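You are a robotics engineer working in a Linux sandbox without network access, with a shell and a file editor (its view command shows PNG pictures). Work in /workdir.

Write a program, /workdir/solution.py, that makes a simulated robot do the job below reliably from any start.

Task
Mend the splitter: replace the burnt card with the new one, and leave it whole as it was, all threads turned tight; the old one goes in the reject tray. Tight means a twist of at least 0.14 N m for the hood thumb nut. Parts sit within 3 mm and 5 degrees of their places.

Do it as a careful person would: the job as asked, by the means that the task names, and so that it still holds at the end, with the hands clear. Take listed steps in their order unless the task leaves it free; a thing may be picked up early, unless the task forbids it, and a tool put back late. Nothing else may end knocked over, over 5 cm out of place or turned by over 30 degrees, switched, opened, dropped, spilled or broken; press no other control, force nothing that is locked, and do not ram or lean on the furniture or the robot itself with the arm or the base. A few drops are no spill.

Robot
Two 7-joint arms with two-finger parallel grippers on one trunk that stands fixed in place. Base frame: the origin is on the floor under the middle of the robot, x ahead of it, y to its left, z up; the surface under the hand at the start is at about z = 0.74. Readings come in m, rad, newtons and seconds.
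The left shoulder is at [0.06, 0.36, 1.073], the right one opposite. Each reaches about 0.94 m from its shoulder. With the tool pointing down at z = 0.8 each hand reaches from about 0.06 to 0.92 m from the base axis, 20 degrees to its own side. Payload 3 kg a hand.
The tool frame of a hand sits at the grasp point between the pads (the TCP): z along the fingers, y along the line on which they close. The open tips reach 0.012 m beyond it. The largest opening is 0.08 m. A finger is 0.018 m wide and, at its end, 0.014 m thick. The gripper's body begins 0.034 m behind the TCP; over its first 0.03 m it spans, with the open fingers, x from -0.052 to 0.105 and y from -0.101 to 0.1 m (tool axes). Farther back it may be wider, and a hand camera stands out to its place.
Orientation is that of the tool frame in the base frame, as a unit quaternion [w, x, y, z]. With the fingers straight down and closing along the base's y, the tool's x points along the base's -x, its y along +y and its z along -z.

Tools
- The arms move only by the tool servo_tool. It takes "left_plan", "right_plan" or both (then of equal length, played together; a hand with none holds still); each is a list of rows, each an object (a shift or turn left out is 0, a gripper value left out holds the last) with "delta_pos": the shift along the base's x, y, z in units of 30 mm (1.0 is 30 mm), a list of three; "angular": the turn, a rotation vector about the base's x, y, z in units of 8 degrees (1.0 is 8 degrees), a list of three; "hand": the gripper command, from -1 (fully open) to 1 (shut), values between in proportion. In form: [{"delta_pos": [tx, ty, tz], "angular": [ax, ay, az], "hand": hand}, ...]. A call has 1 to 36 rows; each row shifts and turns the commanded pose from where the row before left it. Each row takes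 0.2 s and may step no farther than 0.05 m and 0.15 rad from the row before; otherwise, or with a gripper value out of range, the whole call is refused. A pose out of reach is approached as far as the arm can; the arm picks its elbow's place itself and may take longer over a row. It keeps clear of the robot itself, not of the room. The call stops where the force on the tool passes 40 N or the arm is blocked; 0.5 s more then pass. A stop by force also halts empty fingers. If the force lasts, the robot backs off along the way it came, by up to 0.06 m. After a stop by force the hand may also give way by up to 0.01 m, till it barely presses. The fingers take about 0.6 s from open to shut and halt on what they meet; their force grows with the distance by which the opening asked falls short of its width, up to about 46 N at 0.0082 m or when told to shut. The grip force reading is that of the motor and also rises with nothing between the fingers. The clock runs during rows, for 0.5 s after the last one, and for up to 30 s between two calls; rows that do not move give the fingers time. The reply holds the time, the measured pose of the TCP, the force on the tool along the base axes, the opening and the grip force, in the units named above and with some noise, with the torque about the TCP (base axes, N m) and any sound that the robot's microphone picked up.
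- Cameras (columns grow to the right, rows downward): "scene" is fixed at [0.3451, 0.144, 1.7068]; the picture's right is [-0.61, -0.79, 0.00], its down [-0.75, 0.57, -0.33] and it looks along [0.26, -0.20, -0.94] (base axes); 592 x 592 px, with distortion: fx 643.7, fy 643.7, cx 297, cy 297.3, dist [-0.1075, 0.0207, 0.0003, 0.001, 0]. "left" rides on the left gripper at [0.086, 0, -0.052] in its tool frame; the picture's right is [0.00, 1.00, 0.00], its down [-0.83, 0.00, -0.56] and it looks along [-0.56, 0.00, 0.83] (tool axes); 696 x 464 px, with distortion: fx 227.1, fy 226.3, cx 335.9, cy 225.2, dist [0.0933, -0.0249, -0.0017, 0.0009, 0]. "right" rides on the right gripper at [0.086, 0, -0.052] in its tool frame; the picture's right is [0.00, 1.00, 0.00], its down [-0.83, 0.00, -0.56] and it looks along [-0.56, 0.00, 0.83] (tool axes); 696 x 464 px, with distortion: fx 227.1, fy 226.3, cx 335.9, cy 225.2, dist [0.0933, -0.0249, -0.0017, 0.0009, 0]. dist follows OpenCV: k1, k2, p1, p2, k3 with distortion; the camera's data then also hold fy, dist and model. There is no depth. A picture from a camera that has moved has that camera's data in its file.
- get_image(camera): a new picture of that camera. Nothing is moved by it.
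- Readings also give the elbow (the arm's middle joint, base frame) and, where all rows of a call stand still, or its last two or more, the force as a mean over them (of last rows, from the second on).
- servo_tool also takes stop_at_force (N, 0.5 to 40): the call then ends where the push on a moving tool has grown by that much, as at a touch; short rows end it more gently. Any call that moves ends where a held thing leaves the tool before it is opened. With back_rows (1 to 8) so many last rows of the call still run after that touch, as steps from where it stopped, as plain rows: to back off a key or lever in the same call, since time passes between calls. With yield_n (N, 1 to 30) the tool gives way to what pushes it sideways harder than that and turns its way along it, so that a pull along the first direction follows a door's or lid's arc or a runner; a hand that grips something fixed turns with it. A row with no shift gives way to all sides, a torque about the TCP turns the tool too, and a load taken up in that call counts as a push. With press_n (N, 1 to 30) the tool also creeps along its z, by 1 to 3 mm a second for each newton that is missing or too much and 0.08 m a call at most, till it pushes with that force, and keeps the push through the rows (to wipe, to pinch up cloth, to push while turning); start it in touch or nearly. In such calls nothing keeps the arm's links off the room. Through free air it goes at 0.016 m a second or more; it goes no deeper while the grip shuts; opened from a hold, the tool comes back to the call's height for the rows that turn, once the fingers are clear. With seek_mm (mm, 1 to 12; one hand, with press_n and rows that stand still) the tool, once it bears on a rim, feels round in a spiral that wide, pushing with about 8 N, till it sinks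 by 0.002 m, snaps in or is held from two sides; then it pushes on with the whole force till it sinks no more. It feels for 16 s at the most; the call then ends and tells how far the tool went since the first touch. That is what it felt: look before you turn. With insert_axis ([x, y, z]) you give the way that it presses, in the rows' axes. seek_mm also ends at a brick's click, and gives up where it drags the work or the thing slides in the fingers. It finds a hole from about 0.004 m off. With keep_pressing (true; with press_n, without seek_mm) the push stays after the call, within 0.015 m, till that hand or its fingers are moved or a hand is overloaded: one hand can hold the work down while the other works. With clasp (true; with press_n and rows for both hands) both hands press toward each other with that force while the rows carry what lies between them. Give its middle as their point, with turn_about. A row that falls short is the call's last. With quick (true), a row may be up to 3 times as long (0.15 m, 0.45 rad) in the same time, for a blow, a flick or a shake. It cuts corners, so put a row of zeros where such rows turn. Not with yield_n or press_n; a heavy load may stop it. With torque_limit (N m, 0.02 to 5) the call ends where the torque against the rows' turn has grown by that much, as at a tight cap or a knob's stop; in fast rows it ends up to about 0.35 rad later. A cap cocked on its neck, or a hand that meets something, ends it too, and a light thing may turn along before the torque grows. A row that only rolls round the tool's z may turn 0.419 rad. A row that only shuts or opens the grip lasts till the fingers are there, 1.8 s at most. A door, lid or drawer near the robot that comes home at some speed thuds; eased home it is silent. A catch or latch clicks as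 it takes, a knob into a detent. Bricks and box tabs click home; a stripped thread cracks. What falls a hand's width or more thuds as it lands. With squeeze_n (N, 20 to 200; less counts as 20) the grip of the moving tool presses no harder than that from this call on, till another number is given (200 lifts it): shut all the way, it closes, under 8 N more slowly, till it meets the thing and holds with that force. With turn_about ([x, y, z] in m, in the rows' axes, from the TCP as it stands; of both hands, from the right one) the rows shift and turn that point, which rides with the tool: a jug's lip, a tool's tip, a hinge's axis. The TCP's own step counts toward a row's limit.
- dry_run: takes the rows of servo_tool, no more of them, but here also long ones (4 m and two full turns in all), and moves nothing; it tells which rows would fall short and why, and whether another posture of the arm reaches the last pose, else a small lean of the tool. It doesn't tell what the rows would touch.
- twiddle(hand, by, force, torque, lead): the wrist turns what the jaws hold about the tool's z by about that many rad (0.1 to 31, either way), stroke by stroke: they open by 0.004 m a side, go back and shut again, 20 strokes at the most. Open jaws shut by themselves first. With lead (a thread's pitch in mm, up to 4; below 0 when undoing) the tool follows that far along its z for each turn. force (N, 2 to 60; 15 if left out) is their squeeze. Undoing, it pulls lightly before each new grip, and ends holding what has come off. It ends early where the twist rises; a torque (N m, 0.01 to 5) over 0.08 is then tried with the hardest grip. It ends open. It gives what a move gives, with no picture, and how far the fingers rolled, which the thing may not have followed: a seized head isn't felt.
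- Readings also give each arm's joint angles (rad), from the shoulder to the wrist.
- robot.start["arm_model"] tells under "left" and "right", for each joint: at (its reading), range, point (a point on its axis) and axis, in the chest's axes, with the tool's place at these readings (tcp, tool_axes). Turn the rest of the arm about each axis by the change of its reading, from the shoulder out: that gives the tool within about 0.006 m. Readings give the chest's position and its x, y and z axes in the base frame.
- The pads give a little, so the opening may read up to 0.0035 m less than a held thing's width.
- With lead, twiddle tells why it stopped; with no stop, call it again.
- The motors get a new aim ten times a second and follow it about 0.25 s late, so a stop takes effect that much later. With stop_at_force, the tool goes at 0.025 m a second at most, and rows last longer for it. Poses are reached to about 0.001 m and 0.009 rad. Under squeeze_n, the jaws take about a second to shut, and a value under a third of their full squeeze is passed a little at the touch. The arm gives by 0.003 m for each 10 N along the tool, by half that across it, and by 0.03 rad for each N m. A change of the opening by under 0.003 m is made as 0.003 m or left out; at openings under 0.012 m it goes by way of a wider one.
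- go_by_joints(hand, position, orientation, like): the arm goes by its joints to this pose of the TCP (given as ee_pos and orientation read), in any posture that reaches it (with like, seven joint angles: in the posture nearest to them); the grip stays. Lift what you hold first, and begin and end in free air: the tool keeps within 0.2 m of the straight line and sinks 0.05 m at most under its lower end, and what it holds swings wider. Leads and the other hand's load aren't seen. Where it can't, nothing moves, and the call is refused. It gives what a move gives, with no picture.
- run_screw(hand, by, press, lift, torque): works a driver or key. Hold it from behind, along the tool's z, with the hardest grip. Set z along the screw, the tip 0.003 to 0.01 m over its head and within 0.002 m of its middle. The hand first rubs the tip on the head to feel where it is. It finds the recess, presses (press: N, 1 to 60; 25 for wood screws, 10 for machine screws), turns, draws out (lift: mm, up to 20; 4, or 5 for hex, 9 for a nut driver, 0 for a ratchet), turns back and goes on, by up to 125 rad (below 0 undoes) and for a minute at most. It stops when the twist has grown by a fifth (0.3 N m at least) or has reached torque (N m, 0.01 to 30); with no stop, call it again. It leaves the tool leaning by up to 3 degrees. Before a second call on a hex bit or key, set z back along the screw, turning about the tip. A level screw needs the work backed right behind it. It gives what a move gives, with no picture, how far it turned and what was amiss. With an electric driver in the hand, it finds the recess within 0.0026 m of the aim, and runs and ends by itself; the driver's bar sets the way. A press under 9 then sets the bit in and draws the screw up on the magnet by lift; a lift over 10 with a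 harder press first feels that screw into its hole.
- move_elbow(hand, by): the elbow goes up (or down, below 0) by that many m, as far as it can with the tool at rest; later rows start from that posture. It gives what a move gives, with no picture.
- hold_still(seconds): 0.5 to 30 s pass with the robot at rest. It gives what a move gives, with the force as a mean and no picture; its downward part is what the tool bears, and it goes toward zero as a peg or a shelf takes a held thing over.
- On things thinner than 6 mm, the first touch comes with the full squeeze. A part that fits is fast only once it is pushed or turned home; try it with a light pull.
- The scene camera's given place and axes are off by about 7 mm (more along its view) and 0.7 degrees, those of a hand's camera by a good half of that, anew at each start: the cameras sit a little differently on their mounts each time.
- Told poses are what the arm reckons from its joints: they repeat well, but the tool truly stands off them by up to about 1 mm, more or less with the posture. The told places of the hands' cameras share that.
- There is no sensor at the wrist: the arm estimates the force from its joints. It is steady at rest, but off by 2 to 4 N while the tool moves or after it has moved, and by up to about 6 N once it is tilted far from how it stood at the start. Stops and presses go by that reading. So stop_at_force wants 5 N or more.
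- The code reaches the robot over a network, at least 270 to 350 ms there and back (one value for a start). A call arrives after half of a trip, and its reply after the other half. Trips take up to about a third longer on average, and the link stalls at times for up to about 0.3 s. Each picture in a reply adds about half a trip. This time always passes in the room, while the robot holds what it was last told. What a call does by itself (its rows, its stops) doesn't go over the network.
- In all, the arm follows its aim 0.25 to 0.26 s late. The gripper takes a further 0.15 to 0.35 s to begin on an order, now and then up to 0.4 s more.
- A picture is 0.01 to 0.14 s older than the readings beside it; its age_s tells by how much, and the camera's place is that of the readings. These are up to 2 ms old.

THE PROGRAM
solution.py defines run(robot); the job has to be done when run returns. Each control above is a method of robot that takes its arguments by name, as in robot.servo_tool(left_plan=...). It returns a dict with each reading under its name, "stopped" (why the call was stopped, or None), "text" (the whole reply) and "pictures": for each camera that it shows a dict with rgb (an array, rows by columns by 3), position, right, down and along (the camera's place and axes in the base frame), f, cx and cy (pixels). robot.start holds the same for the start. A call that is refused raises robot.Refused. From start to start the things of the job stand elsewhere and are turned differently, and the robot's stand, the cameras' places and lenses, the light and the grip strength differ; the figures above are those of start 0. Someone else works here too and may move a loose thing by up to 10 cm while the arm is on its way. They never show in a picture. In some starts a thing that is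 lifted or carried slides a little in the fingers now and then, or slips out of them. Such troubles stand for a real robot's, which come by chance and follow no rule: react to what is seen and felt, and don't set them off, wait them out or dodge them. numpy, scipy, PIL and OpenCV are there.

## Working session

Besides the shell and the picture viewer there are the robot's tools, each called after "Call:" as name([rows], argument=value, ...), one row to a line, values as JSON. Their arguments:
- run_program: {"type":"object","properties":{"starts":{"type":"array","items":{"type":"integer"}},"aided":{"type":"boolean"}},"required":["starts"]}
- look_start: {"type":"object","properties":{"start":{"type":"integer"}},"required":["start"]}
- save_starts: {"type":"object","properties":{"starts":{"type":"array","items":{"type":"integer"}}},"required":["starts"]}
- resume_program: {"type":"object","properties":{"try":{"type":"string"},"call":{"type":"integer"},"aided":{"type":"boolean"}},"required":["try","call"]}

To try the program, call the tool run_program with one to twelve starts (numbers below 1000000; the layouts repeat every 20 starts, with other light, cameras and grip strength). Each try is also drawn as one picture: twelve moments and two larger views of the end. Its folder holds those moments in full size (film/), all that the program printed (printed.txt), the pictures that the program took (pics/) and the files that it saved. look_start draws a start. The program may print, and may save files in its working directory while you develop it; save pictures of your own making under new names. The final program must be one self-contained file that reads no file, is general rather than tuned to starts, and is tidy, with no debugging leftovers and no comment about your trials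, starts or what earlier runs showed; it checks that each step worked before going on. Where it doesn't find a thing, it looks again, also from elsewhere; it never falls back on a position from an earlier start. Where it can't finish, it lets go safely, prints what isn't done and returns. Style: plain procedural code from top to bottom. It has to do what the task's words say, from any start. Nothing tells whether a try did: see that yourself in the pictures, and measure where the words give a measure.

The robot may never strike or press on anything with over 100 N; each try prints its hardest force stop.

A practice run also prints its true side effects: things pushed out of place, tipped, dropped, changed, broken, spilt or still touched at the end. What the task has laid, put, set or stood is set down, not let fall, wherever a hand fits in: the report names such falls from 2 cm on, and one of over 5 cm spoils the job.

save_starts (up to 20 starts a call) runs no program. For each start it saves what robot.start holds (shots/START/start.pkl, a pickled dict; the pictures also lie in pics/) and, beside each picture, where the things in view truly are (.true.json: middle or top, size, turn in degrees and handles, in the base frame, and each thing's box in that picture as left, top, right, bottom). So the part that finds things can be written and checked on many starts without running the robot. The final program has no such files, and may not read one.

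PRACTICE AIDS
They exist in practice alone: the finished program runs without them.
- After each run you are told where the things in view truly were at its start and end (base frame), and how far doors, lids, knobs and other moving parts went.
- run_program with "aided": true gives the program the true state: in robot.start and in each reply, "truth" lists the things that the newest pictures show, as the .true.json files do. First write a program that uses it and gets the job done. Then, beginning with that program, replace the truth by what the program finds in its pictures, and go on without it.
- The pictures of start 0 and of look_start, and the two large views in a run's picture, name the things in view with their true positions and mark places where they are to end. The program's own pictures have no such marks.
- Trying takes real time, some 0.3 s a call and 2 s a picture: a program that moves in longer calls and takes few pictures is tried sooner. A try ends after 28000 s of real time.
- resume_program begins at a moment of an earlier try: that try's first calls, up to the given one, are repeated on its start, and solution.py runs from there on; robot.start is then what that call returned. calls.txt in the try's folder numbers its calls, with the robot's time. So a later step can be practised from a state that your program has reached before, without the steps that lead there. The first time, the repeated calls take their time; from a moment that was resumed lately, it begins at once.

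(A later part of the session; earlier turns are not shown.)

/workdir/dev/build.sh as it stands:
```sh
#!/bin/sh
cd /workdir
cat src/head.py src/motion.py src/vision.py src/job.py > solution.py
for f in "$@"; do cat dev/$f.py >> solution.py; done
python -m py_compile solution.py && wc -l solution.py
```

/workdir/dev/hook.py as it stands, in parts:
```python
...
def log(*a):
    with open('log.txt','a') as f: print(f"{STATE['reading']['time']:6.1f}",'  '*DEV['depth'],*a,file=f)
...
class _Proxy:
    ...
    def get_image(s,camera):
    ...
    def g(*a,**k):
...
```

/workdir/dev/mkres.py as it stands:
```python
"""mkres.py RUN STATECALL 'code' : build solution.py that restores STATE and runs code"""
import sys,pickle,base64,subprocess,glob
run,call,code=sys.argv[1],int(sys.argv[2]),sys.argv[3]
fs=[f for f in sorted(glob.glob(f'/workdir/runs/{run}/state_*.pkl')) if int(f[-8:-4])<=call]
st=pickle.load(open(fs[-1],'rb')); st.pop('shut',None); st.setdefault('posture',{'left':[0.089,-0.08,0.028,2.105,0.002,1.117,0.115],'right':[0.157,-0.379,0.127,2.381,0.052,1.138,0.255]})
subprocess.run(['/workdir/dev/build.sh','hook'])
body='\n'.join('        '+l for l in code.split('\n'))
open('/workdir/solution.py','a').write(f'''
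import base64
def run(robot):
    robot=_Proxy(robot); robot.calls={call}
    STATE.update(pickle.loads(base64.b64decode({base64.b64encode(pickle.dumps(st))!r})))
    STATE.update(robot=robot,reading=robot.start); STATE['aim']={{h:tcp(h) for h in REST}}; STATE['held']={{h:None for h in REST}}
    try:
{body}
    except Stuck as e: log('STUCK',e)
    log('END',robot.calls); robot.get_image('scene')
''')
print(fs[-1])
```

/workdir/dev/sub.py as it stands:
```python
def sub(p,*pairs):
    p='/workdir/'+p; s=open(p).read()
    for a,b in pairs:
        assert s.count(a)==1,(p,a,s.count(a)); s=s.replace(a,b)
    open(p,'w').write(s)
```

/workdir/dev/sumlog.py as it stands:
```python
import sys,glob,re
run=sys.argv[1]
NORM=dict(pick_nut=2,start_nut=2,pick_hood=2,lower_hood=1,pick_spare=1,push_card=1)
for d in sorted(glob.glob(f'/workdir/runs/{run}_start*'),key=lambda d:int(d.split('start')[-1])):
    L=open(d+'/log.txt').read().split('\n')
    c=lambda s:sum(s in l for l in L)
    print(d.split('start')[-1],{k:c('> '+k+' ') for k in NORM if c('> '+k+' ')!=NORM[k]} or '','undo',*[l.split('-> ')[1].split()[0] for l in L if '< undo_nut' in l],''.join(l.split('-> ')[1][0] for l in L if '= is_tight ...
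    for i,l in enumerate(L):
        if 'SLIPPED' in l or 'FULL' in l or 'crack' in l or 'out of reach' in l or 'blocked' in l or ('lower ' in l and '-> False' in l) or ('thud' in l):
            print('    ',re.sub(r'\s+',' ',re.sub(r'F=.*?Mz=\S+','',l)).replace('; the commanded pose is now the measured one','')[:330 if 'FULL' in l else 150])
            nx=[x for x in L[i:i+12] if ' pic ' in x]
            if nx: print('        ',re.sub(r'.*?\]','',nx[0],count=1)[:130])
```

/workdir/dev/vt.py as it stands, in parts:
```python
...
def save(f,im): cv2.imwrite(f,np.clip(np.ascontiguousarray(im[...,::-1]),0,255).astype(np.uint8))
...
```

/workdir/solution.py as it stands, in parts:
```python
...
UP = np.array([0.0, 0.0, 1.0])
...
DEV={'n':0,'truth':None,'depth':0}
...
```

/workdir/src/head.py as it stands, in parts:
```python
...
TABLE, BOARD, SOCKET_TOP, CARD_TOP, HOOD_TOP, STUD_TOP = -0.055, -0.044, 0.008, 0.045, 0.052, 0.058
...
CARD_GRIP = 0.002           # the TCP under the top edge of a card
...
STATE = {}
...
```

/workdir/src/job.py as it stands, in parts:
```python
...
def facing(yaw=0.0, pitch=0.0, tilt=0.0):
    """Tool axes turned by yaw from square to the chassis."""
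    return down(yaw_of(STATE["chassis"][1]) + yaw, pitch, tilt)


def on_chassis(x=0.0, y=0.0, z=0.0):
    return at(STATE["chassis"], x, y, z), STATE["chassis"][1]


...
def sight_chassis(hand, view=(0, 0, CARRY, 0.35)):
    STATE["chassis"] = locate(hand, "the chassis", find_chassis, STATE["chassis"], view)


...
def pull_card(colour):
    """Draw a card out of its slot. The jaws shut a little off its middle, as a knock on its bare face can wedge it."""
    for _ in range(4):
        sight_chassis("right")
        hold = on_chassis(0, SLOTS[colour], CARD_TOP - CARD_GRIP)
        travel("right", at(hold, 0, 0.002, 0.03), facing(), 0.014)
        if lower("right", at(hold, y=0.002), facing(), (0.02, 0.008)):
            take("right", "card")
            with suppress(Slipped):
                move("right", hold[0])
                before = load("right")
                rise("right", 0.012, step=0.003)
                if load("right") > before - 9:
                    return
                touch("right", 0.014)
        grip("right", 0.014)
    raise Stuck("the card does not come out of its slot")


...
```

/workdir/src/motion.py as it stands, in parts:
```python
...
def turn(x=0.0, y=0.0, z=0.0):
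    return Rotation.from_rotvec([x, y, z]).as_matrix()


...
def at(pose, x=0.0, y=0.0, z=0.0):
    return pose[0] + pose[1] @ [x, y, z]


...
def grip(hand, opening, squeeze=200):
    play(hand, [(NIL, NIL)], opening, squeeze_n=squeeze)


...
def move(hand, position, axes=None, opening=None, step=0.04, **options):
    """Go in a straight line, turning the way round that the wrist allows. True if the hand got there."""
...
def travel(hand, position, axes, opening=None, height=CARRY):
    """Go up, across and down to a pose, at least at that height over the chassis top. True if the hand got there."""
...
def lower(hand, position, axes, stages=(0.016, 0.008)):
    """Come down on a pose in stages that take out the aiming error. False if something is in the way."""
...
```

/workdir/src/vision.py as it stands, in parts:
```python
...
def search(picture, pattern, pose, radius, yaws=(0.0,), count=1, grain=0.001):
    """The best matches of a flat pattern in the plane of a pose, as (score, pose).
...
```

```bash
cd /workdir; python dev/sumlog.py 063 | cut -c1-200; python - <<'E'
import glob
for f in sorted(glob.glob('/workdir/runs/06[13]_start*/log.txt')):
    L=open(f).read().split('\n')
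    for i,l in enumerate(L):
        if '> pull_card' in l:
            j=i
            while '< pull_card' not in L[j]: j+=1
            print(''.join('G' if '= grip' in x else 'P' if 'pop' in x else '' for x in L[i:j]),end=' ')
E
grep -h END runs/063_start*/log.txt | awk '{printf "%s ",$6}'
```

```text
252 {'pick_nut': 4} undo 9 9 TT 07 05
      223.6 SLIPPED l p=[684.7 325.6 924.2]r[ 0.4 -0.1 -66.4] w=0.0 g=37.5 ['heard: thud', 'stopped in row 9 (left hand): the held thing left the tool'] ca
          nut[694, 321, 756]y134t0
      380.1 SLIPPED l p=[685.8 288.6 923.8]r[ 0. 0.1 -64.7] w=0.0 g=37.3 ['heard: thud', 'stopped in row 9 (left hand): the held thing left the tool'] call
          nut[694, 291, 756]y138t0
      496.5 SLIPPED r p=[715.6 69.7 907. ]r[-0.2 -0.3 0. ] w=0.0 g=38.0 ['stopped in row 3 (right hand): the held thing left the tool'] call 266
          BURNT[716, 67, 820]y-90t0 notebook[1050, -420, 746]y-98t0
      656.3 = lower left -> False l p=[738. 304.5 814.8]r[ -0.8 0.5 -90.6] w=0.0798 g=0.1
          hood[710, 261, 777]y-92t0 nut[666, 285, 756]y138t0
253  undo 9 9 TT 04 02
259  undo 9 9 TT 05 05
260  undo 9 9 TT 07 07
261  undo 9 9 TT 06 07 seek_mm:1
262  undo 9 9 TT 04 03
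266  undo 9 9 TT 04 06
267 {'pick_nut': 3, 'start_nut': 3} undo 9 9 TT 07 07
      783.6 SLIPPED l p=[618.2 333.5 906.7]r[ 0.1 -0.1 -90.4] w=0.0 g=34.4 ['heard: thud', 'stopped in row 5 (left hand): the held thing left the tool'] ca
          nut[618, 324, 756]y102t0
268  undo 9 9 TT 06 06
269  undo 9 9 TT 03 05 seek_mm:1
      774.4 SLIPPED l p=[566.1 335.4 769.5]r[ 0.3 -0.1 -90. ] w=0.0 g=35.0 [] call 400
          nut[659, 345, 756]y140t0
270  undo 9 9 TT 02 02
271  undo 9 9 TT 04 05 seek_mm:1
GP PGP GP GP GP GP GP GP G GP GP PGP GP GP GP GP GP GP GP GP (-0.349, (-0.327, (-0.3268, (-0.3521, (-0.3331, (-0.3417, (-0.3459, (-0.3379, (-0.341, (-0.3269, (-0.327, (-0.3351, 
```

```bash
cd /workdir && for d in 061_start235 063_start260; do grep -h -A9 "> pull_card" runs/$d/log.txt | grep -v seek | cut -c1-190 | sed -n 2,7p; done
cat > tmp/exp235.txt <<'E'
def show():
    r=robot.r.get_image(camera='right'); c={t['name']:t for t in r['truth'] if 'centre' in t}
    b=c['burnt card']; o=[t['centre'][1] for t in r['truth'] if t['name']=='card' and t['centre'][2]>0.8]
    return f"[{(b['centre'][1]-np.mean(o))*1000:.1f},{b['centre'][2]*1000:.0f},{b['yaw']:.0f}]"
def ev():
    t=STATE['reading']['text']; return ('S' if 'passed its limit' in t else '')+('P' if 'pop' in t else '')+('N' if 'snap' in t else '')
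def seated(): return STATE['sounds'].rfind('snap')>=STATE['sounds'].rfind('pop')
sight_chassis('right')
hold=on_chassis(0,0,CARD_TOP-CARD_GRIP)
travel('right',at(hold,0,0.002,0.03),facing(),0.014); lower('right',at(hold,y=0.002),facing(),(0.02,0.008))
STATE['sounds']=''
rng=np.random.default_rng(2)
for off,opening in ((0.003,0.014),(0.002,0.014),(0.001,0.014),(0.002,0.008),(0.001,0.008),(0,0.008),(0,0.014)):
    out=[]
    for k in range(24):
        move('right',at(hold,rng.normal(0,0.001),off+rng.normal(0,0.0003),rng.normal(0,0.0005)),turn(*rng.normal(0,0.003,3))@facing(),opening,step=0.004)
        s=seated()
        grip('right',0); e=ev()
        out.append(f"{'' if s else '!'}{e or '.'}")
        if not seated():
            out[-1]+=show()
            move('right',hold[0]); move('right',at(hold,z=-0.008),step=0.002); move('right',at(hold,z=-0.002),step=0.003)
        grip('right',0.014)
    print(off,opening,''.join(out),show())
E
C=$(grep -o "> pull_card green call [0-9]*" runs/061_start235/log.txt | awk '{print $NF}'); echo $C; python dev/mkres.py 061_start235 $C "$(cat tmp/exp235.txt)"
```

```text
 415.6    pic 23 call 217 right [0.2879, -0.2021, 1.2448]
 423.0    = lower right -> True r p=[614.7 122.8 837.8]r[0.2 0.  0.2] F=[1.1, -1.4, 1.8] Mz=0.0 w=0.0143 g=0.1
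 424.4    EV r p=[615.  120.8 838. ]r[-0.3  0.1  0.1] F=[1.6, -5.9, 0.8] Mz=-0.1 w=0.0008 g=43.5 {'squeeze_n': 200} ['heard: pop']
 424.4    = grip right -> None r p=[615.  120.8 838. ]r[-0.3  0.1  0.1] F=[1.6, -5.9, 0.8] Mz=-0.1 w=0.0008 g=43.5
 425.5    EV r p=[615.1 120.1 838.2]r[-0.2  0.   0.2] F=[1.1, -3.7, 0.4] Mz=-0.12 w=0.0008 g=42.4 {} ['heard: snap']
 427.4    EV r p=[615.2 121.5 849.9]r[-0.1  0.   0.2] F=[1.1, -0.7, 1.6] Mz=-0.11 w=0.0008 g=42.6 {} ['heard: pop']
 412.2    pic 23 call 217 right [0.2828, -0.231, 1.274]
 420.0    = lower right -> True r p=[614.2  72.9 837.8]r[-0.1 -0.2 -0.5] F=[-0.2, 0.0, 0.1] Mz=0.12 w=0.0143 g=0.1
 421.5    EV r p=[614.4  71.1 838.4]r[-0.3 -0.1 -0.3] F=[-0.7, -3.1, 0.5] Mz=0.14 w=0.0009 g=45.2 {'squeeze_n': 200} ['heard: pop']
 421.5    = grip right -> None r p=[614.4  71.1 838.4]r[-0.3 -0.1 -0.3] F=[-0.7, -3.1, 0.5] Mz=0.14 w=0.0009 g=45.2
 422.6    EV r p=[614.5  70.8 838.5]r[-0.1 -0.1 -0.3] F=[-0.7, -1.1, 0.0] Mz=0.1 w=0.0009 g=45.0 {} ['heard: snap']
 424.4    EV r p=[614.5  71.1 850.5]r[-0.1 -0.2 -0.3] F=[-0.2, 2.0, 0.5] Mz=-0.13 w=0.0009 g=44.8 {} ['heard: pop']
209
1302 solution.py
/workdir/runs/061_start235/state_0208.pkl
```

Call:
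resume_program(try="061_start235", call=209, aided=true)

```text
start 235: the program ran to its end; ended at 1247 s after 609 calls; force stops 1, the hardest at 40 N; side effects: none; picture: runs/064_start235/film.png
truly, at the start (base frame, m): card hood middle [0.615, 0.12, 0.821], turned -90.0 degrees; card middle [0.58, -0.043, 0.777], turned -90.0 degrees; hood thumb nut middle [0.615, 0.176, 0.852], turned -90.0 degrees; hood thumb nut middle [0.615, 0.064, 0.852], turned -90.0 degrees; reject tray top [0.538, -0.127, 0.755], turned 81.0 degrees; reject tray middle [0.538, -0.127, 0.762], turned 81.0 degrees; splitter chassis middle [0.613, 0.12, 0.802], turned -90.0 degrees; repair board middle [0.625, 0.12, 0.751], turned -90.0 degrees; splitter leaflet middle [0.866, 0.118, 0.873], turned -91.0 degrees
truly, at the end (base frame, m): card hood middle [0.636, 0.358, 0.777], turned -90.0 degrees; card middle [0.618, 0.147, 0.819], turned -90.0 degrees; card middle [0.581, -0.04, 0.777], turned -90.0 degrees; card middle [0.618, 0.087, 0.819], turned -90.0 degrees; hood thumb nut middle [0.565, 0.388, 0.756], turned 102.0 degrees; hood thumb nut middle [0.565, 0.339, 0.756], turned 110.0 degrees; burnt card middle [0.618, 0.117, 0.818], turned -90.0 degrees; reject tray top [0.539, -0.124, 0.755], turned 81.0 degrees; splitter chassis middle [0.616, 0.12, 0.802], turned -90.0 degrees; repair board middle [0.626, 0.123, 0.751], turned -90.0 degrees; splitter leaflet middle [0.866, 0.118, 0.873], turned -91.0 degrees; reject tray middle [0.539, -0.124, 0.762], turned 81.0 degrees
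0.003 0.014 .P[1.0,819,-90]!P[1.0,819,-90]P[1.0,819,-90]!P[1.0,819,-90]P[1.0,819,-90]...P[1.0,819,-90]P[1.0,819,-90].P[1.0,819,-90]P[1.0,819,-90]!.[0.0,819,-90]!P[0.0,819,-90]P[0.0,819,-90].P[0.0,819,-90]..P[1.0,819,-90]P[1.0,819,-90]P[1.0,819,-90] [0.0,819,-90]
0.002 0.014 ..........P[1.0,819,-90].P[1.0,819,-90]........... [0.0,819,-90]
0.001 0.014 ........................ [0.0,819,-90]
0.002 0.008 ...P[1.0,819,-90]P[1.0,819,-90].....P[1.0,819,-90]............. [0.0,818,-90]
0.001 0.008 ........................ [0.0,818,-90]
0 0.008 ........................ [0.0,818,-90]
0 0.014 ........................ [0.0,818,-90]
```

```bash
cd /workdir && python - <<'E'
import glob,re,numpy as np
rows=[]
for f in sorted(glob.glob('/workdir/runs/0*_start*/log.txt')):
    run=int(f.split('/')[3][:3])
    if run not in(21,22,23,24,36,50,52,61,63): continue
    L=open(f).read().split('\n')
    for i,l in enumerate(L):
        if '> pull_card' in l:
            lo=[x for x in L[i:i+12] if '= lower right -> True' in x]; g=[j for j in range(i,i+12) if '= grip right' in L[j]]
            if not lo or not g: break
            P=lambda s:(float(re.search(r'p=\[\s*\S+\s+(\S+)',s)[1]),float(re.search(r'F=\[\S+ (\S+),',s)[1]))
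            a,b=P(lo[0]),P(L[g[0]])
            rows.append((run>=61,a[0]-b[0],b[1]-a[1],'pop' in L[g[0]-1])); break
r=np.array(rows,float)
for k in (0,1):
    q=r[r[:,0]==k]; off=q[:,1]-q[:,2]/2
    print(k,len(q),'dy',q[:,1].mean().round(2),q[:,1].std().round(2),'off',off.mean().round(2),off.std().round(2),'pops dy',q[q[:,3]>0,1].round(1),'off',off[q[:,3]>0].round(1))
    print(np.sort(q[:,1]).round(1))
E
```

```text
0 56 dy 0.05 0.49 off 0.06 1.11 pops dy [-0.3 -0.3 -0.4 -0.1 -0.6 -0.4 -0.7 -0.4] off [-0.1  0.4 -1.1 -0.5 -1.9 -1.  -1.2 -0.7]
[-0.9 -0.7 -0.7 -0.6 -0.5 -0.5 -0.4 -0.4 -0.4 -0.4 -0.3 -0.3 -0.3 -0.3
 -0.3 -0.3 -0.3 -0.2 -0.2 -0.2 -0.2 -0.2 -0.1 -0.1 -0.1 -0.1 -0.1 -0.1
 -0.1  0.   0.   0.   0.   0.1  0.1  0.1  0.2  0.2  0.2  0.3  0.3  0.4
  0.4  0.4  0.4  0.5  0.5  0.6  0.6  0.6  0.6  0.7  0.8  1.2  1.3  1.4]
1 19 dy 1.74 0.58 off 3.87 1.15 pops dy [2.  1.8] off [4.2 3.4]
[0.6 1.1 1.2 1.3 1.4 1.4 1.4 1.5 1.5 1.7 1.8 1.9 1.9 1.9 2.  2.1 2.3 3.
 3. ]
```

```bash
cd /workdir && python - <<'E'
import sys; sys.path.insert(0,'dev')
from sub import sub
sub('src/job.py',
('''        travel("right", at(hold, 0, 0.002, 0.03), facing(), 0.014)
        if lower("right", at(hold, y=0.002), facing(), (0.02, 0.008)):
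''','''        beside = at(hold, y=0.0012)
        travel("right", beside + UP * 0.03, facing(), 0.014)
        if lower("right", beside, facing(), (0.02, 0.008)):
'''))
E
dev/build.sh; awk 'length>120{print NR": "$0}' solution.py; grep -c "DEV\|is_bare_board" solution.py; cp solution.py tmp/final_v2.py
```

```text
1220 solution.py
0
```

Call:
run_program(starts=[303,304,305,312,314,315,316,317,318,319,307,309], aided=false)

```text
start 303: the program ran to its end; ended at 324 s after 187 calls; force stops 0; side effects: none; picture: runs/065_start303/film.png
truly, at the start (base frame, m): card hood middle [0.615, 0.12, 0.821], turned -90.0 degrees; card middle [0.58, -0.043, 0.777], turned -90.0 degrees; hood thumb nut middle [0.615, 0.176, 0.852], turned -90.0 degrees; hood thumb nut middle [0.615, 0.064, 0.852], turned -90.0 degrees; reject tray top [0.655, -0.135, 0.755], turned -90.0 degrees; splitter chassis middle [0.613, 0.12, 0.802], turned -90.0 degrees; repair board middle [0.625, 0.12, 0.751], turned -90.0 degrees; reject tray middle [0.655, -0.135, 0.762], turned -90.0 degrees; splitter leaflet middle [0.867, 0.101, 0.873], turned -96.0 degrees
truly, at the end (base frame, m): card hood middle [0.615, 0.121, 0.821], turned -90.0 degrees; card middle [0.58, -0.042, 0.777], turned -90.0 degrees; hood thumb nut middle [0.62, 0.354, 0.756], turned 44.0 degrees; hood thumb nut middle [0.614, 0.065, 0.852], turned -90.0 degrees; reject tray top [0.655, -0.135, 0.755], turned -90.0 degrees; reject tray middle [0.655, -0.135, 0.762], turned -90.0 degrees; splitter chassis middle [0.613, 0.121, 0.802], turned -90.0 degrees; repair board middle [0.625, 0.12, 0.751], turned -90.0 degrees
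Stopped: a nut cannot be put aside. Not done: open the splitter; put the burnt card in the reject tray; seat the new card; refit the hood; tighten the nuts.

start 304: the program ran to its end; ended at 890 s after 474 calls; force stops 0; side effects: none; picture: runs/065_start304/film.png
truly, at the start (base frame, m): card hood middle [0.615, 0.12, 0.821], turned -90.0 degrees; card middle [0.58, -0.043, 0.777], turned -90.0 degrees; hood thumb nut middle [0.615, 0.176, 0.852], turned -90.0 degrees; hood thumb nut middle [0.615, 0.064, 0.852], turned -90.0 degrees; reject tray top [0.572, -0.122, 0.755], turned -157.0 degrees; reject tray middle [0.572, -0.122, 0.762], turned -157.0 degrees; splitter chassis middle [0.613, 0.12, 0.802], turned -90.0 degrees; repair board middle [0.625, 0.12, 0.751], turned -90.0 degrees
truly, at the end (base frame, m): card hood middle [0.614, 0.12, 0.821], turned -90.0 degrees; hood thumb nut middle [0.614, 0.176, 0.852], turned -29.0 degrees; hood thumb nut middle [0.614, 0.064, 0.852], turned -10.0 degrees; burnt card middle [0.577, -0.121, 0.759], turned -177.0 degrees; reject tray top [0.572, -0.122, 0.755], turned -157.0 degrees; reject tray middle [0.572, -0.122, 0.762], turned -157.0 degrees; splitter chassis middle [0.612, 0.12, 0.802], turned -90.0 degrees; repair board middle [0.625, 0.12, 0.751], turned -90.0 degrees
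The splitter is mended.

start 305: the program ran to its end; ended at 894 s after 473 calls; force stops 0; side effects: none; picture: runs/065_start305/film.png
truly, at the start (base frame, m): card hood middle [0.615, 0.07, 0.821], turned -90.0 degrees; card middle [0.58, -0.093, 0.777], turned -90.0 degrees; hood thumb nut middle [0.615, 0.126, 0.852], turned -90.0 degrees; hood thumb nut middle [0.615, 0.014, 0.852], turned -90.0 degrees; reject tray top [0.574, -0.162, 0.755], turned 178.0 degrees; reject tray middle [0.574, -0.162, 0.762], turned 178.0 degrees; splitter chassis middle [0.613, 0.07, 0.802], turned -90.0 degrees; repair board middle [0.625, 0.07, 0.751], turned -90.0 degrees
truly, at the end (base frame, m): card hood middle [0.617, 0.069, 0.821], turned -90.0 degrees; hood thumb nut middle [0.617, 0.126, 0.852], turned -24.0 degrees; hood thumb nut middle [0.616, 0.014, 0.852], turned -12.0 degrees; burnt card middle [0.579, -0.163, 0.759], turned -179.0 degrees; reject tray top [0.575, -0.162, 0.755], turned 178.0 degrees; reject tray middle [0.575, -0.162, 0.762], turned 178.0 degrees; splitter chassis middle [0.615, 0.07, 0.802], turned -90.0 degrees
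The splitter is mended.

start 312: the program ran to its end; ended at 961 s after 503 calls; force stops 0; side effects: none; picture: runs/065_start312/film.png
truly, at the start (base frame, m): card hood middle [0.715, 0.07, 0.821], turned -90.0 degrees; card middle [0.68, -0.093, 0.777], turned -90.0 degrees; hood thumb nut middle [0.715, 0.126, 0.852], turned -90.0 degrees; hood thumb nut middle [0.715, 0.014, 0.852], turned -90.0 degrees; reject tray top [0.755, -0.185, 0.755], turned -90.0 degrees; reject tray middle [0.755, -0.185, 0.762], turned -90.0 degrees; splitter chassis middle [0.713, 0.07, 0.802], turned -90.0 degrees; repair board middle [0.725, 0.07, 0.751], turned -90.0 degrees; splitter leaflet middle [0.964, 0.085, 0.873], turned -88.0 degrees
truly, at the end (base frame, m): card hood middle [0.715, 0.07, 0.821], turned -91.0 degrees; hood thumb nut middle [0.715, 0.127, 0.852], turned -11.0 degrees; hood thumb nut middle [0.714, 0.015, 0.852], turned 45.0 degrees; burnt card middle [0.76, -0.187, 0.759], turned -179.0 degrees; reject tray top [0.755, -0.184, 0.755], turned -90.0 degrees; reject tray middle [0.755, -0.184, 0.762], turned -90.0 degrees
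The splitter is mended.

start 314: the program ran to its end; ended at 996 s after 518 calls; force stops 0; side effects: none; picture: runs/065_start314/film.png
truly, at the start (base frame, m): card hood middle [0.665, 0.07, 0.821], turned -90.0 degrees; card middle [0.63, -0.093, 0.777], turned -90.0 degrees; hood thumb nut middle [0.665, 0.126, 0.852], turned -90.0 degrees; hood thumb nut middle [0.665, 0.014, 0.852], turned -90.0 degrees; reject tray top [0.683, -0.168, 0.755], turned 16.0 degrees; splitter chassis middle [0.663, 0.07, 0.802], turned -90.0 degrees; reject tray middle [0.683, -0.168, 0.762], turned 16.0 degrees; repair board middle [0.675, 0.07, 0.751], turned -90.0 degrees
truly, at the end (base frame, m): card hood middle [0.664, 0.07, 0.821], turned -90.0 degrees; hood thumb nut middle [0.664, 0.125, 0.852], turned 56.0 degrees; hood thumb nut middle [0.665, 0.013, 0.852], turned -9.0 degrees; burnt card middle [0.687, -0.169, 0.759], turned -178.0 degrees; reject tray top [0.683, -0.168, 0.755], turned 16.0 degrees; reject tray middle [0.683, -0.168, 0.762], turned 16.0 degrees
The splitter is mended.

start 315: the program ran to its end; ended at 901 s after 461 calls; force stops 0; side effects: none; picture: runs/065_start315/film.png
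truly, at the start (base frame, m): card hood middle [0.615, 0.12, 0.821], turned -90.0 degrees; card middle [0.58, -0.043, 0.777], turned -90.0 degrees; hood thumb nut middle [0.615, 0.176, 0.852], turned -90.0 degrees; hood thumb nut middle [0.615, 0.064, 0.852], turned -90.0 degrees; reject tray top [0.538, -0.127, 0.755], turned 81.0 degrees; splitter chassis middle [0.613, 0.12, 0.802], turned -90.0 degrees; repair board middle [0.625, 0.12, 0.751], turned -90.0 degrees; reject tray middle [0.538, -0.127, 0.762], turned 81.0 degrees; splitter leaflet middle [0.866, 0.118, 0.873], turned -91.0 degrees
truly, at the end (base frame, m): card hood middle [0.616, 0.118, 0.821], turned -90.0 degrees; hood thumb nut middle [0.616, 0.175, 0.852], turned -20.0 degrees; hood thumb nut middle [0.615, 0.063, 0.852], turned -17.0 degrees; burnt card middle [0.543, -0.129, 0.759], turned 179.0 degrees; reject tray top [0.538, -0.128, 0.755], turned 81.0 degrees; reject tray middle [0.538, -0.128, 0.762], turned 81.0 degrees; splitter chassis middle [0.614, 0.119, 0.802], turned -90.0 degrees; repair board middle [0.625, 0.119, 0.751], turned -90.0 degrees
The splitter is mended.

start 316: the program ran to its end; ended at 884 s after 461 calls; force stops 0; side effects: none; picture: runs/065_start316/film.png
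truly, at the start (base frame, m): card hood middle [0.615, 0.12, 0.821], turned -90.0 degrees; card middle [0.58, -0.043, 0.777], turned -90.0 degrees; hood thumb nut middle [0.615, 0.176, 0.852], turned -90.0 degrees; hood thumb nut middle [0.615, 0.064, 0.852], turned -90.0 degrees; reject tray top [0.655, -0.135, 0.755], turned -90.0 degrees; reject tray middle [0.655, -0.135, 0.762], turned -90.0 degrees; splitter chassis middle [0.613, 0.12, 0.802], turned -90.0 degrees; repair board middle [0.625, 0.12, 0.751], turned -90.0 degrees
truly, at the end (base frame, m): card hood middle [0.611, 0.121, 0.821], turned -90.0 degrees; hood thumb nut middle [0.612, 0.177, 0.852], turned -25.0 degrees; hood thumb nut middle [0.612, 0.065, 0.852], turned 11.0 degrees; burnt card middle [0.66, -0.136, 0.759], turned -178.0 degrees; reject tray top [0.655, -0.135, 0.755], turned -90.0 degrees; reject tray middle [0.655, -0.135, 0.762], turned -90.0 degrees; splitter chassis middle [0.61, 0.121, 0.802], turned -90.0 degrees; repair board middle [0.624, 0.12, 0.751], turned -90.0 degrees
The splitter is mended.

start 317: the program ran to its end; ended at 921 s after 459 calls; force stops 0; side effects: none; picture: runs/065_start317/film.png
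truly, at the start (base frame, m): card hood middle [0.665, 0.07, 0.821], turned -90.0 degrees; card middle [0.63, -0.093, 0.777], turned -90.0 degrees; hood thumb nut middle [0.665, 0.126, 0.852], turned -90.0 degrees; hood thumb nut middle [0.665, 0.014, 0.852], turned -90.0 degrees; reject tray top [0.598, -0.163, 0.755], turned 179.0 degrees; reject tray middle [0.598, -0.163, 0.762], turned 179.0 degrees; splitter chassis middle [0.663, 0.07, 0.802], turned -90.0 degrees; repair board middle [0.675, 0.07, 0.751], turned -90.0 degrees
truly, at the end (base frame, m): card hood middle [0.664, 0.072, 0.821], turned -91.0 degrees; hood thumb nut middle [0.665, 0.128, 0.852], turned -24.0 degrees; hood thumb nut middle [0.664, 0.016, 0.852], turned -7.0 degrees; burnt card middle [0.604, -0.162, 0.759], turned -179.0 degrees; reject tray top [0.598, -0.162, 0.755], turned 179.0 degrees; reject tray middle [0.598, -0.162, 0.762], turned 179.0 degrees
The splitter is mended.

start 318: the program ran to its end; ended at 906 s after 458 calls; force stops 0; side effects: none; picture: runs/065_start318/film.png
truly, at the start (base frame, m): card hood middle [0.615, 0.12, 0.821], turned -90.0 degrees; card middle [0.58, -0.043, 0.777], turned -90.0 degrees; hood thumb nut middle [0.615, 0.176, 0.852], turned -90.0 degrees; hood thumb nut middle [0.615, 0.064, 0.852], turned -90.0 degrees; reject tray top [0.655, -0.135, 0.755], turned -90.0 degrees; splitter chassis middle [0.613, 0.12, 0.802], turned -90.0 degrees; repair board middle [0.625, 0.12, 0.751], turned -90.0 degrees; reject tray middle [0.655, -0.135, 0.762], turned -90.0 degrees
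truly, at the end (base frame, m): card hood middle [0.615, 0.121, 0.821], turned -90.0 degrees; hood thumb nut middle [0.615, 0.176, 0.852], turned -26.0 degrees; hood thumb nut middle [0.614, 0.064, 0.852], turned -13.0 degrees; burnt card middle [0.659, -0.135, 0.759], turned -179.0 degrees; reject tray top [0.655, -0.135, 0.755], turned -90.0 degrees; reject tray middle [0.655, -0.135, 0.762], turned -90.0 degrees; splitter chassis middle [0.613, 0.12, 0.802], turned -90.0 degrees; repair board middle [0.625, 0.12, 0.751], turned -90.0 degrees
The splitter is mended.

start 319: the program ran to its end; ended at 920 s after 474 calls; force stops 0; side effects: none; picture: runs/065_start319/film.png
truly, at the start (base frame, m): card hood middle [0.615, 0.12, 0.821], turned -90.0 degrees; card middle [0.58, -0.043, 0.777], turned -90.0 degrees; hood thumb nut middle [0.615, 0.176, 0.852], turned -90.0 degrees; hood thumb nut middle [0.615, 0.064, 0.852], turned -90.0 degrees; reject tray top [0.553, -0.129, 0.755], turned 111.0 degrees; reject tray middle [0.553, -0.129, 0.762], turned 111.0 degrees; splitter chassis middle [0.613, 0.12, 0.802], turned -90.0 degrees; splitter leaflet middle [0.852, 0.196, 0.873], turned -88.0 degrees; repair board middle [0.625, 0.12, 0.751], turned -90.0 degrees
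truly, at the end (base frame, m): card hood middle [0.616, 0.121, 0.821], turned -90.0 degrees; hood thumb nut middle [0.616, 0.177, 0.852], turned -15.0 degrees; hood thumb nut middle [0.615, 0.065, 0.852], turned -5.0 degrees; burnt card middle [0.56, -0.129, 0.759], turned -176.0 degrees; reject tray top [0.554, -0.129, 0.755], turned 111.0 degrees; reject tray middle [0.554, -0.129, 0.762], turned 111.0 degrees; splitter chassis middle [0.614, 0.121, 0.802], turned -90.0 degrees; repair board middle [0.626, 0.12, 0.751], turned -90.0 degrees
The splitter is mended.

start 307: the program ran to its end; ended at 885 s after 458 calls; force stops 0; side effects: none; picture: runs/065_start307/film.png
truly, at the start (base frame, m): card hood middle [0.665, 0.12, 0.821], turned -90.0 degrees; card middle [0.63, -0.043, 0.777], turned -90.0 degrees; hood thumb nut middle [0.665, 0.176, 0.852], turned -90.0 degrees; hood thumb nut middle [0.665, 0.064, 0.852], turned -90.0 degrees; reject tray top [0.705, -0.135, 0.755], turned -90.0 degrees; reject tray middle [0.705, -0.135, 0.762], turned -90.0 degrees; splitter chassis middle [0.663, 0.12, 0.802], turned -90.0 degrees; repair board middle [0.675, 0.12, 0.751], turned -90.0 degrees
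truly, at the end (base frame, m): card hood middle [0.666, 0.12, 0.821], turned -90.0 degrees; hood thumb nut middle [0.666, 0.175, 0.852], turned -24.0 degrees; hood thumb nut middle [0.666, 0.063, 0.852], turned -20.0 degrees; burnt card middle [0.712, -0.136, 0.759], turned -178.0 degrees; reject tray top [0.706, -0.135, 0.755], turned -90.0 degrees; reject tray middle [0.706, -0.135, 0.762], turned -90.0 degrees; splitter chassis middle [0.664, 0.119, 0.802], turned -90.0 degrees
The splitter is mended.

start 309: the program ran to its end; ended at 920 s after 458 calls; force stops 0; side effects: none; picture: runs/065_start309/film.png
truly, at the start (base frame, m): card hood middle [0.615, 0.12, 0.821], turned -90.0 degrees; card middle [0.58, -0.043, 0.777], turned -90.0 degrees; hood thumb nut middle [0.615, 0.176, 0.852], turned -90.0 degrees; hood thumb nut middle [0.615, 0.064, 0.852], turned -90.0 degrees; reject tray top [0.655, -0.135, 0.755], turned -90.0 degrees; splitter chassis middle [0.613, 0.12, 0.802], turned -90.0 degrees; repair board middle [0.625, 0.12, 0.751], turned -90.0 degrees; reject tray middle [0.655, -0.135, 0.762], turned -90.0 degrees; splitter leaflet middle [0.863, 0.183, 0.873], turned -85.0 degrees
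truly, at the end (base frame, m): card hood middle [0.616, 0.12, 0.821], turned -90.0 degrees; hood thumb nut middle [0.616, 0.176, 0.852], turned -25.0 degrees; hood thumb nut middle [0.615, 0.064, 0.852], turned -29.0 degrees; burnt card middle [0.661, -0.135, 0.759], turned -179.0 degrees; reject tray top [0.656, -0.135, 0.755], turned -90.0 degrees; reject tray middle [0.656, -0.135, 0.762], turned -90.0 degrees; splitter chassis middle [0.614, 0.12, 0.802], turned -90.0 degrees; repair board middle [0.625, 0.12, 0.751], turned -90.0 degrees
The splitter is mended.
```

```bash
cd /workdir; sed -n 112,187p runs/065_start303/calls.txt | awk '{printf "%s:%s%s ",$1,$2,($4=="get_image"?"[PIC]":"")}'
python - <<'E'
from PIL import Image
import glob
fs=sorted(glob.glob('/workdir/runs/065_start303/pics/*.png'))[-9:]
W=Image.new('RGB',(464*3,309*3))
for i,f in enumerate(fs):
    W.paste(Image.open(f).resize((464,309)),((i%3)*464,(i//3)*309))
W.save('/workdir/tmp/a303.png'); print([f[-12:] for f in fs])
E
```

```text
112:203.6 113:204.6 114:208.3 115:209.8 116:211.2 117:212.4 118:214.3 119:215.5 120:215.9[PIC] 121:219.5 122:220.9 123:222.2 124:222.5[PIC] 125:224.4 126:225.8 127:228.2 128:230.0 129:231.4 130:234.9 131:236.2 132:237.2 133:238.7 134:240.2 135:241.6 136:243.0 137:244.8 138:248.1 139:249.3 140:249.6[PIC] 141:251.1 142:253.8 143:255.0 144:255.3[PIC] 145:257.2 146:258.4 147:258.7[PIC] 148:262.3 149:263.7 150:266.1 151:267.9 152:269.4 153:272.7 154:274.1 155:275.2 156:276.6 157:278.0 158:279.5 159:280.9 160:282.8 161:284.3 162:285.6 163:285.9[PIC] 164:287.7 165:290.1 166:291.3 167:291.7[PIC] 168:293.2 169:294.6 170:297.1 171:298.9 172:300.3 173:303.5 174:304.9 175:305.9 176:307.3 177:308.8 178:310.2 179:311.6 180:313.5 181:316.7 182:317.9 183:318.2[PIC] 184:319.7 185:320.9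 186:322.9 187:323.9 ['091_left.png', '148_left.png', '153_left.png', '171_left.png', '175_left.png', '178_left.png', '196_left.png', '201_left.png', '218_left.png']
```

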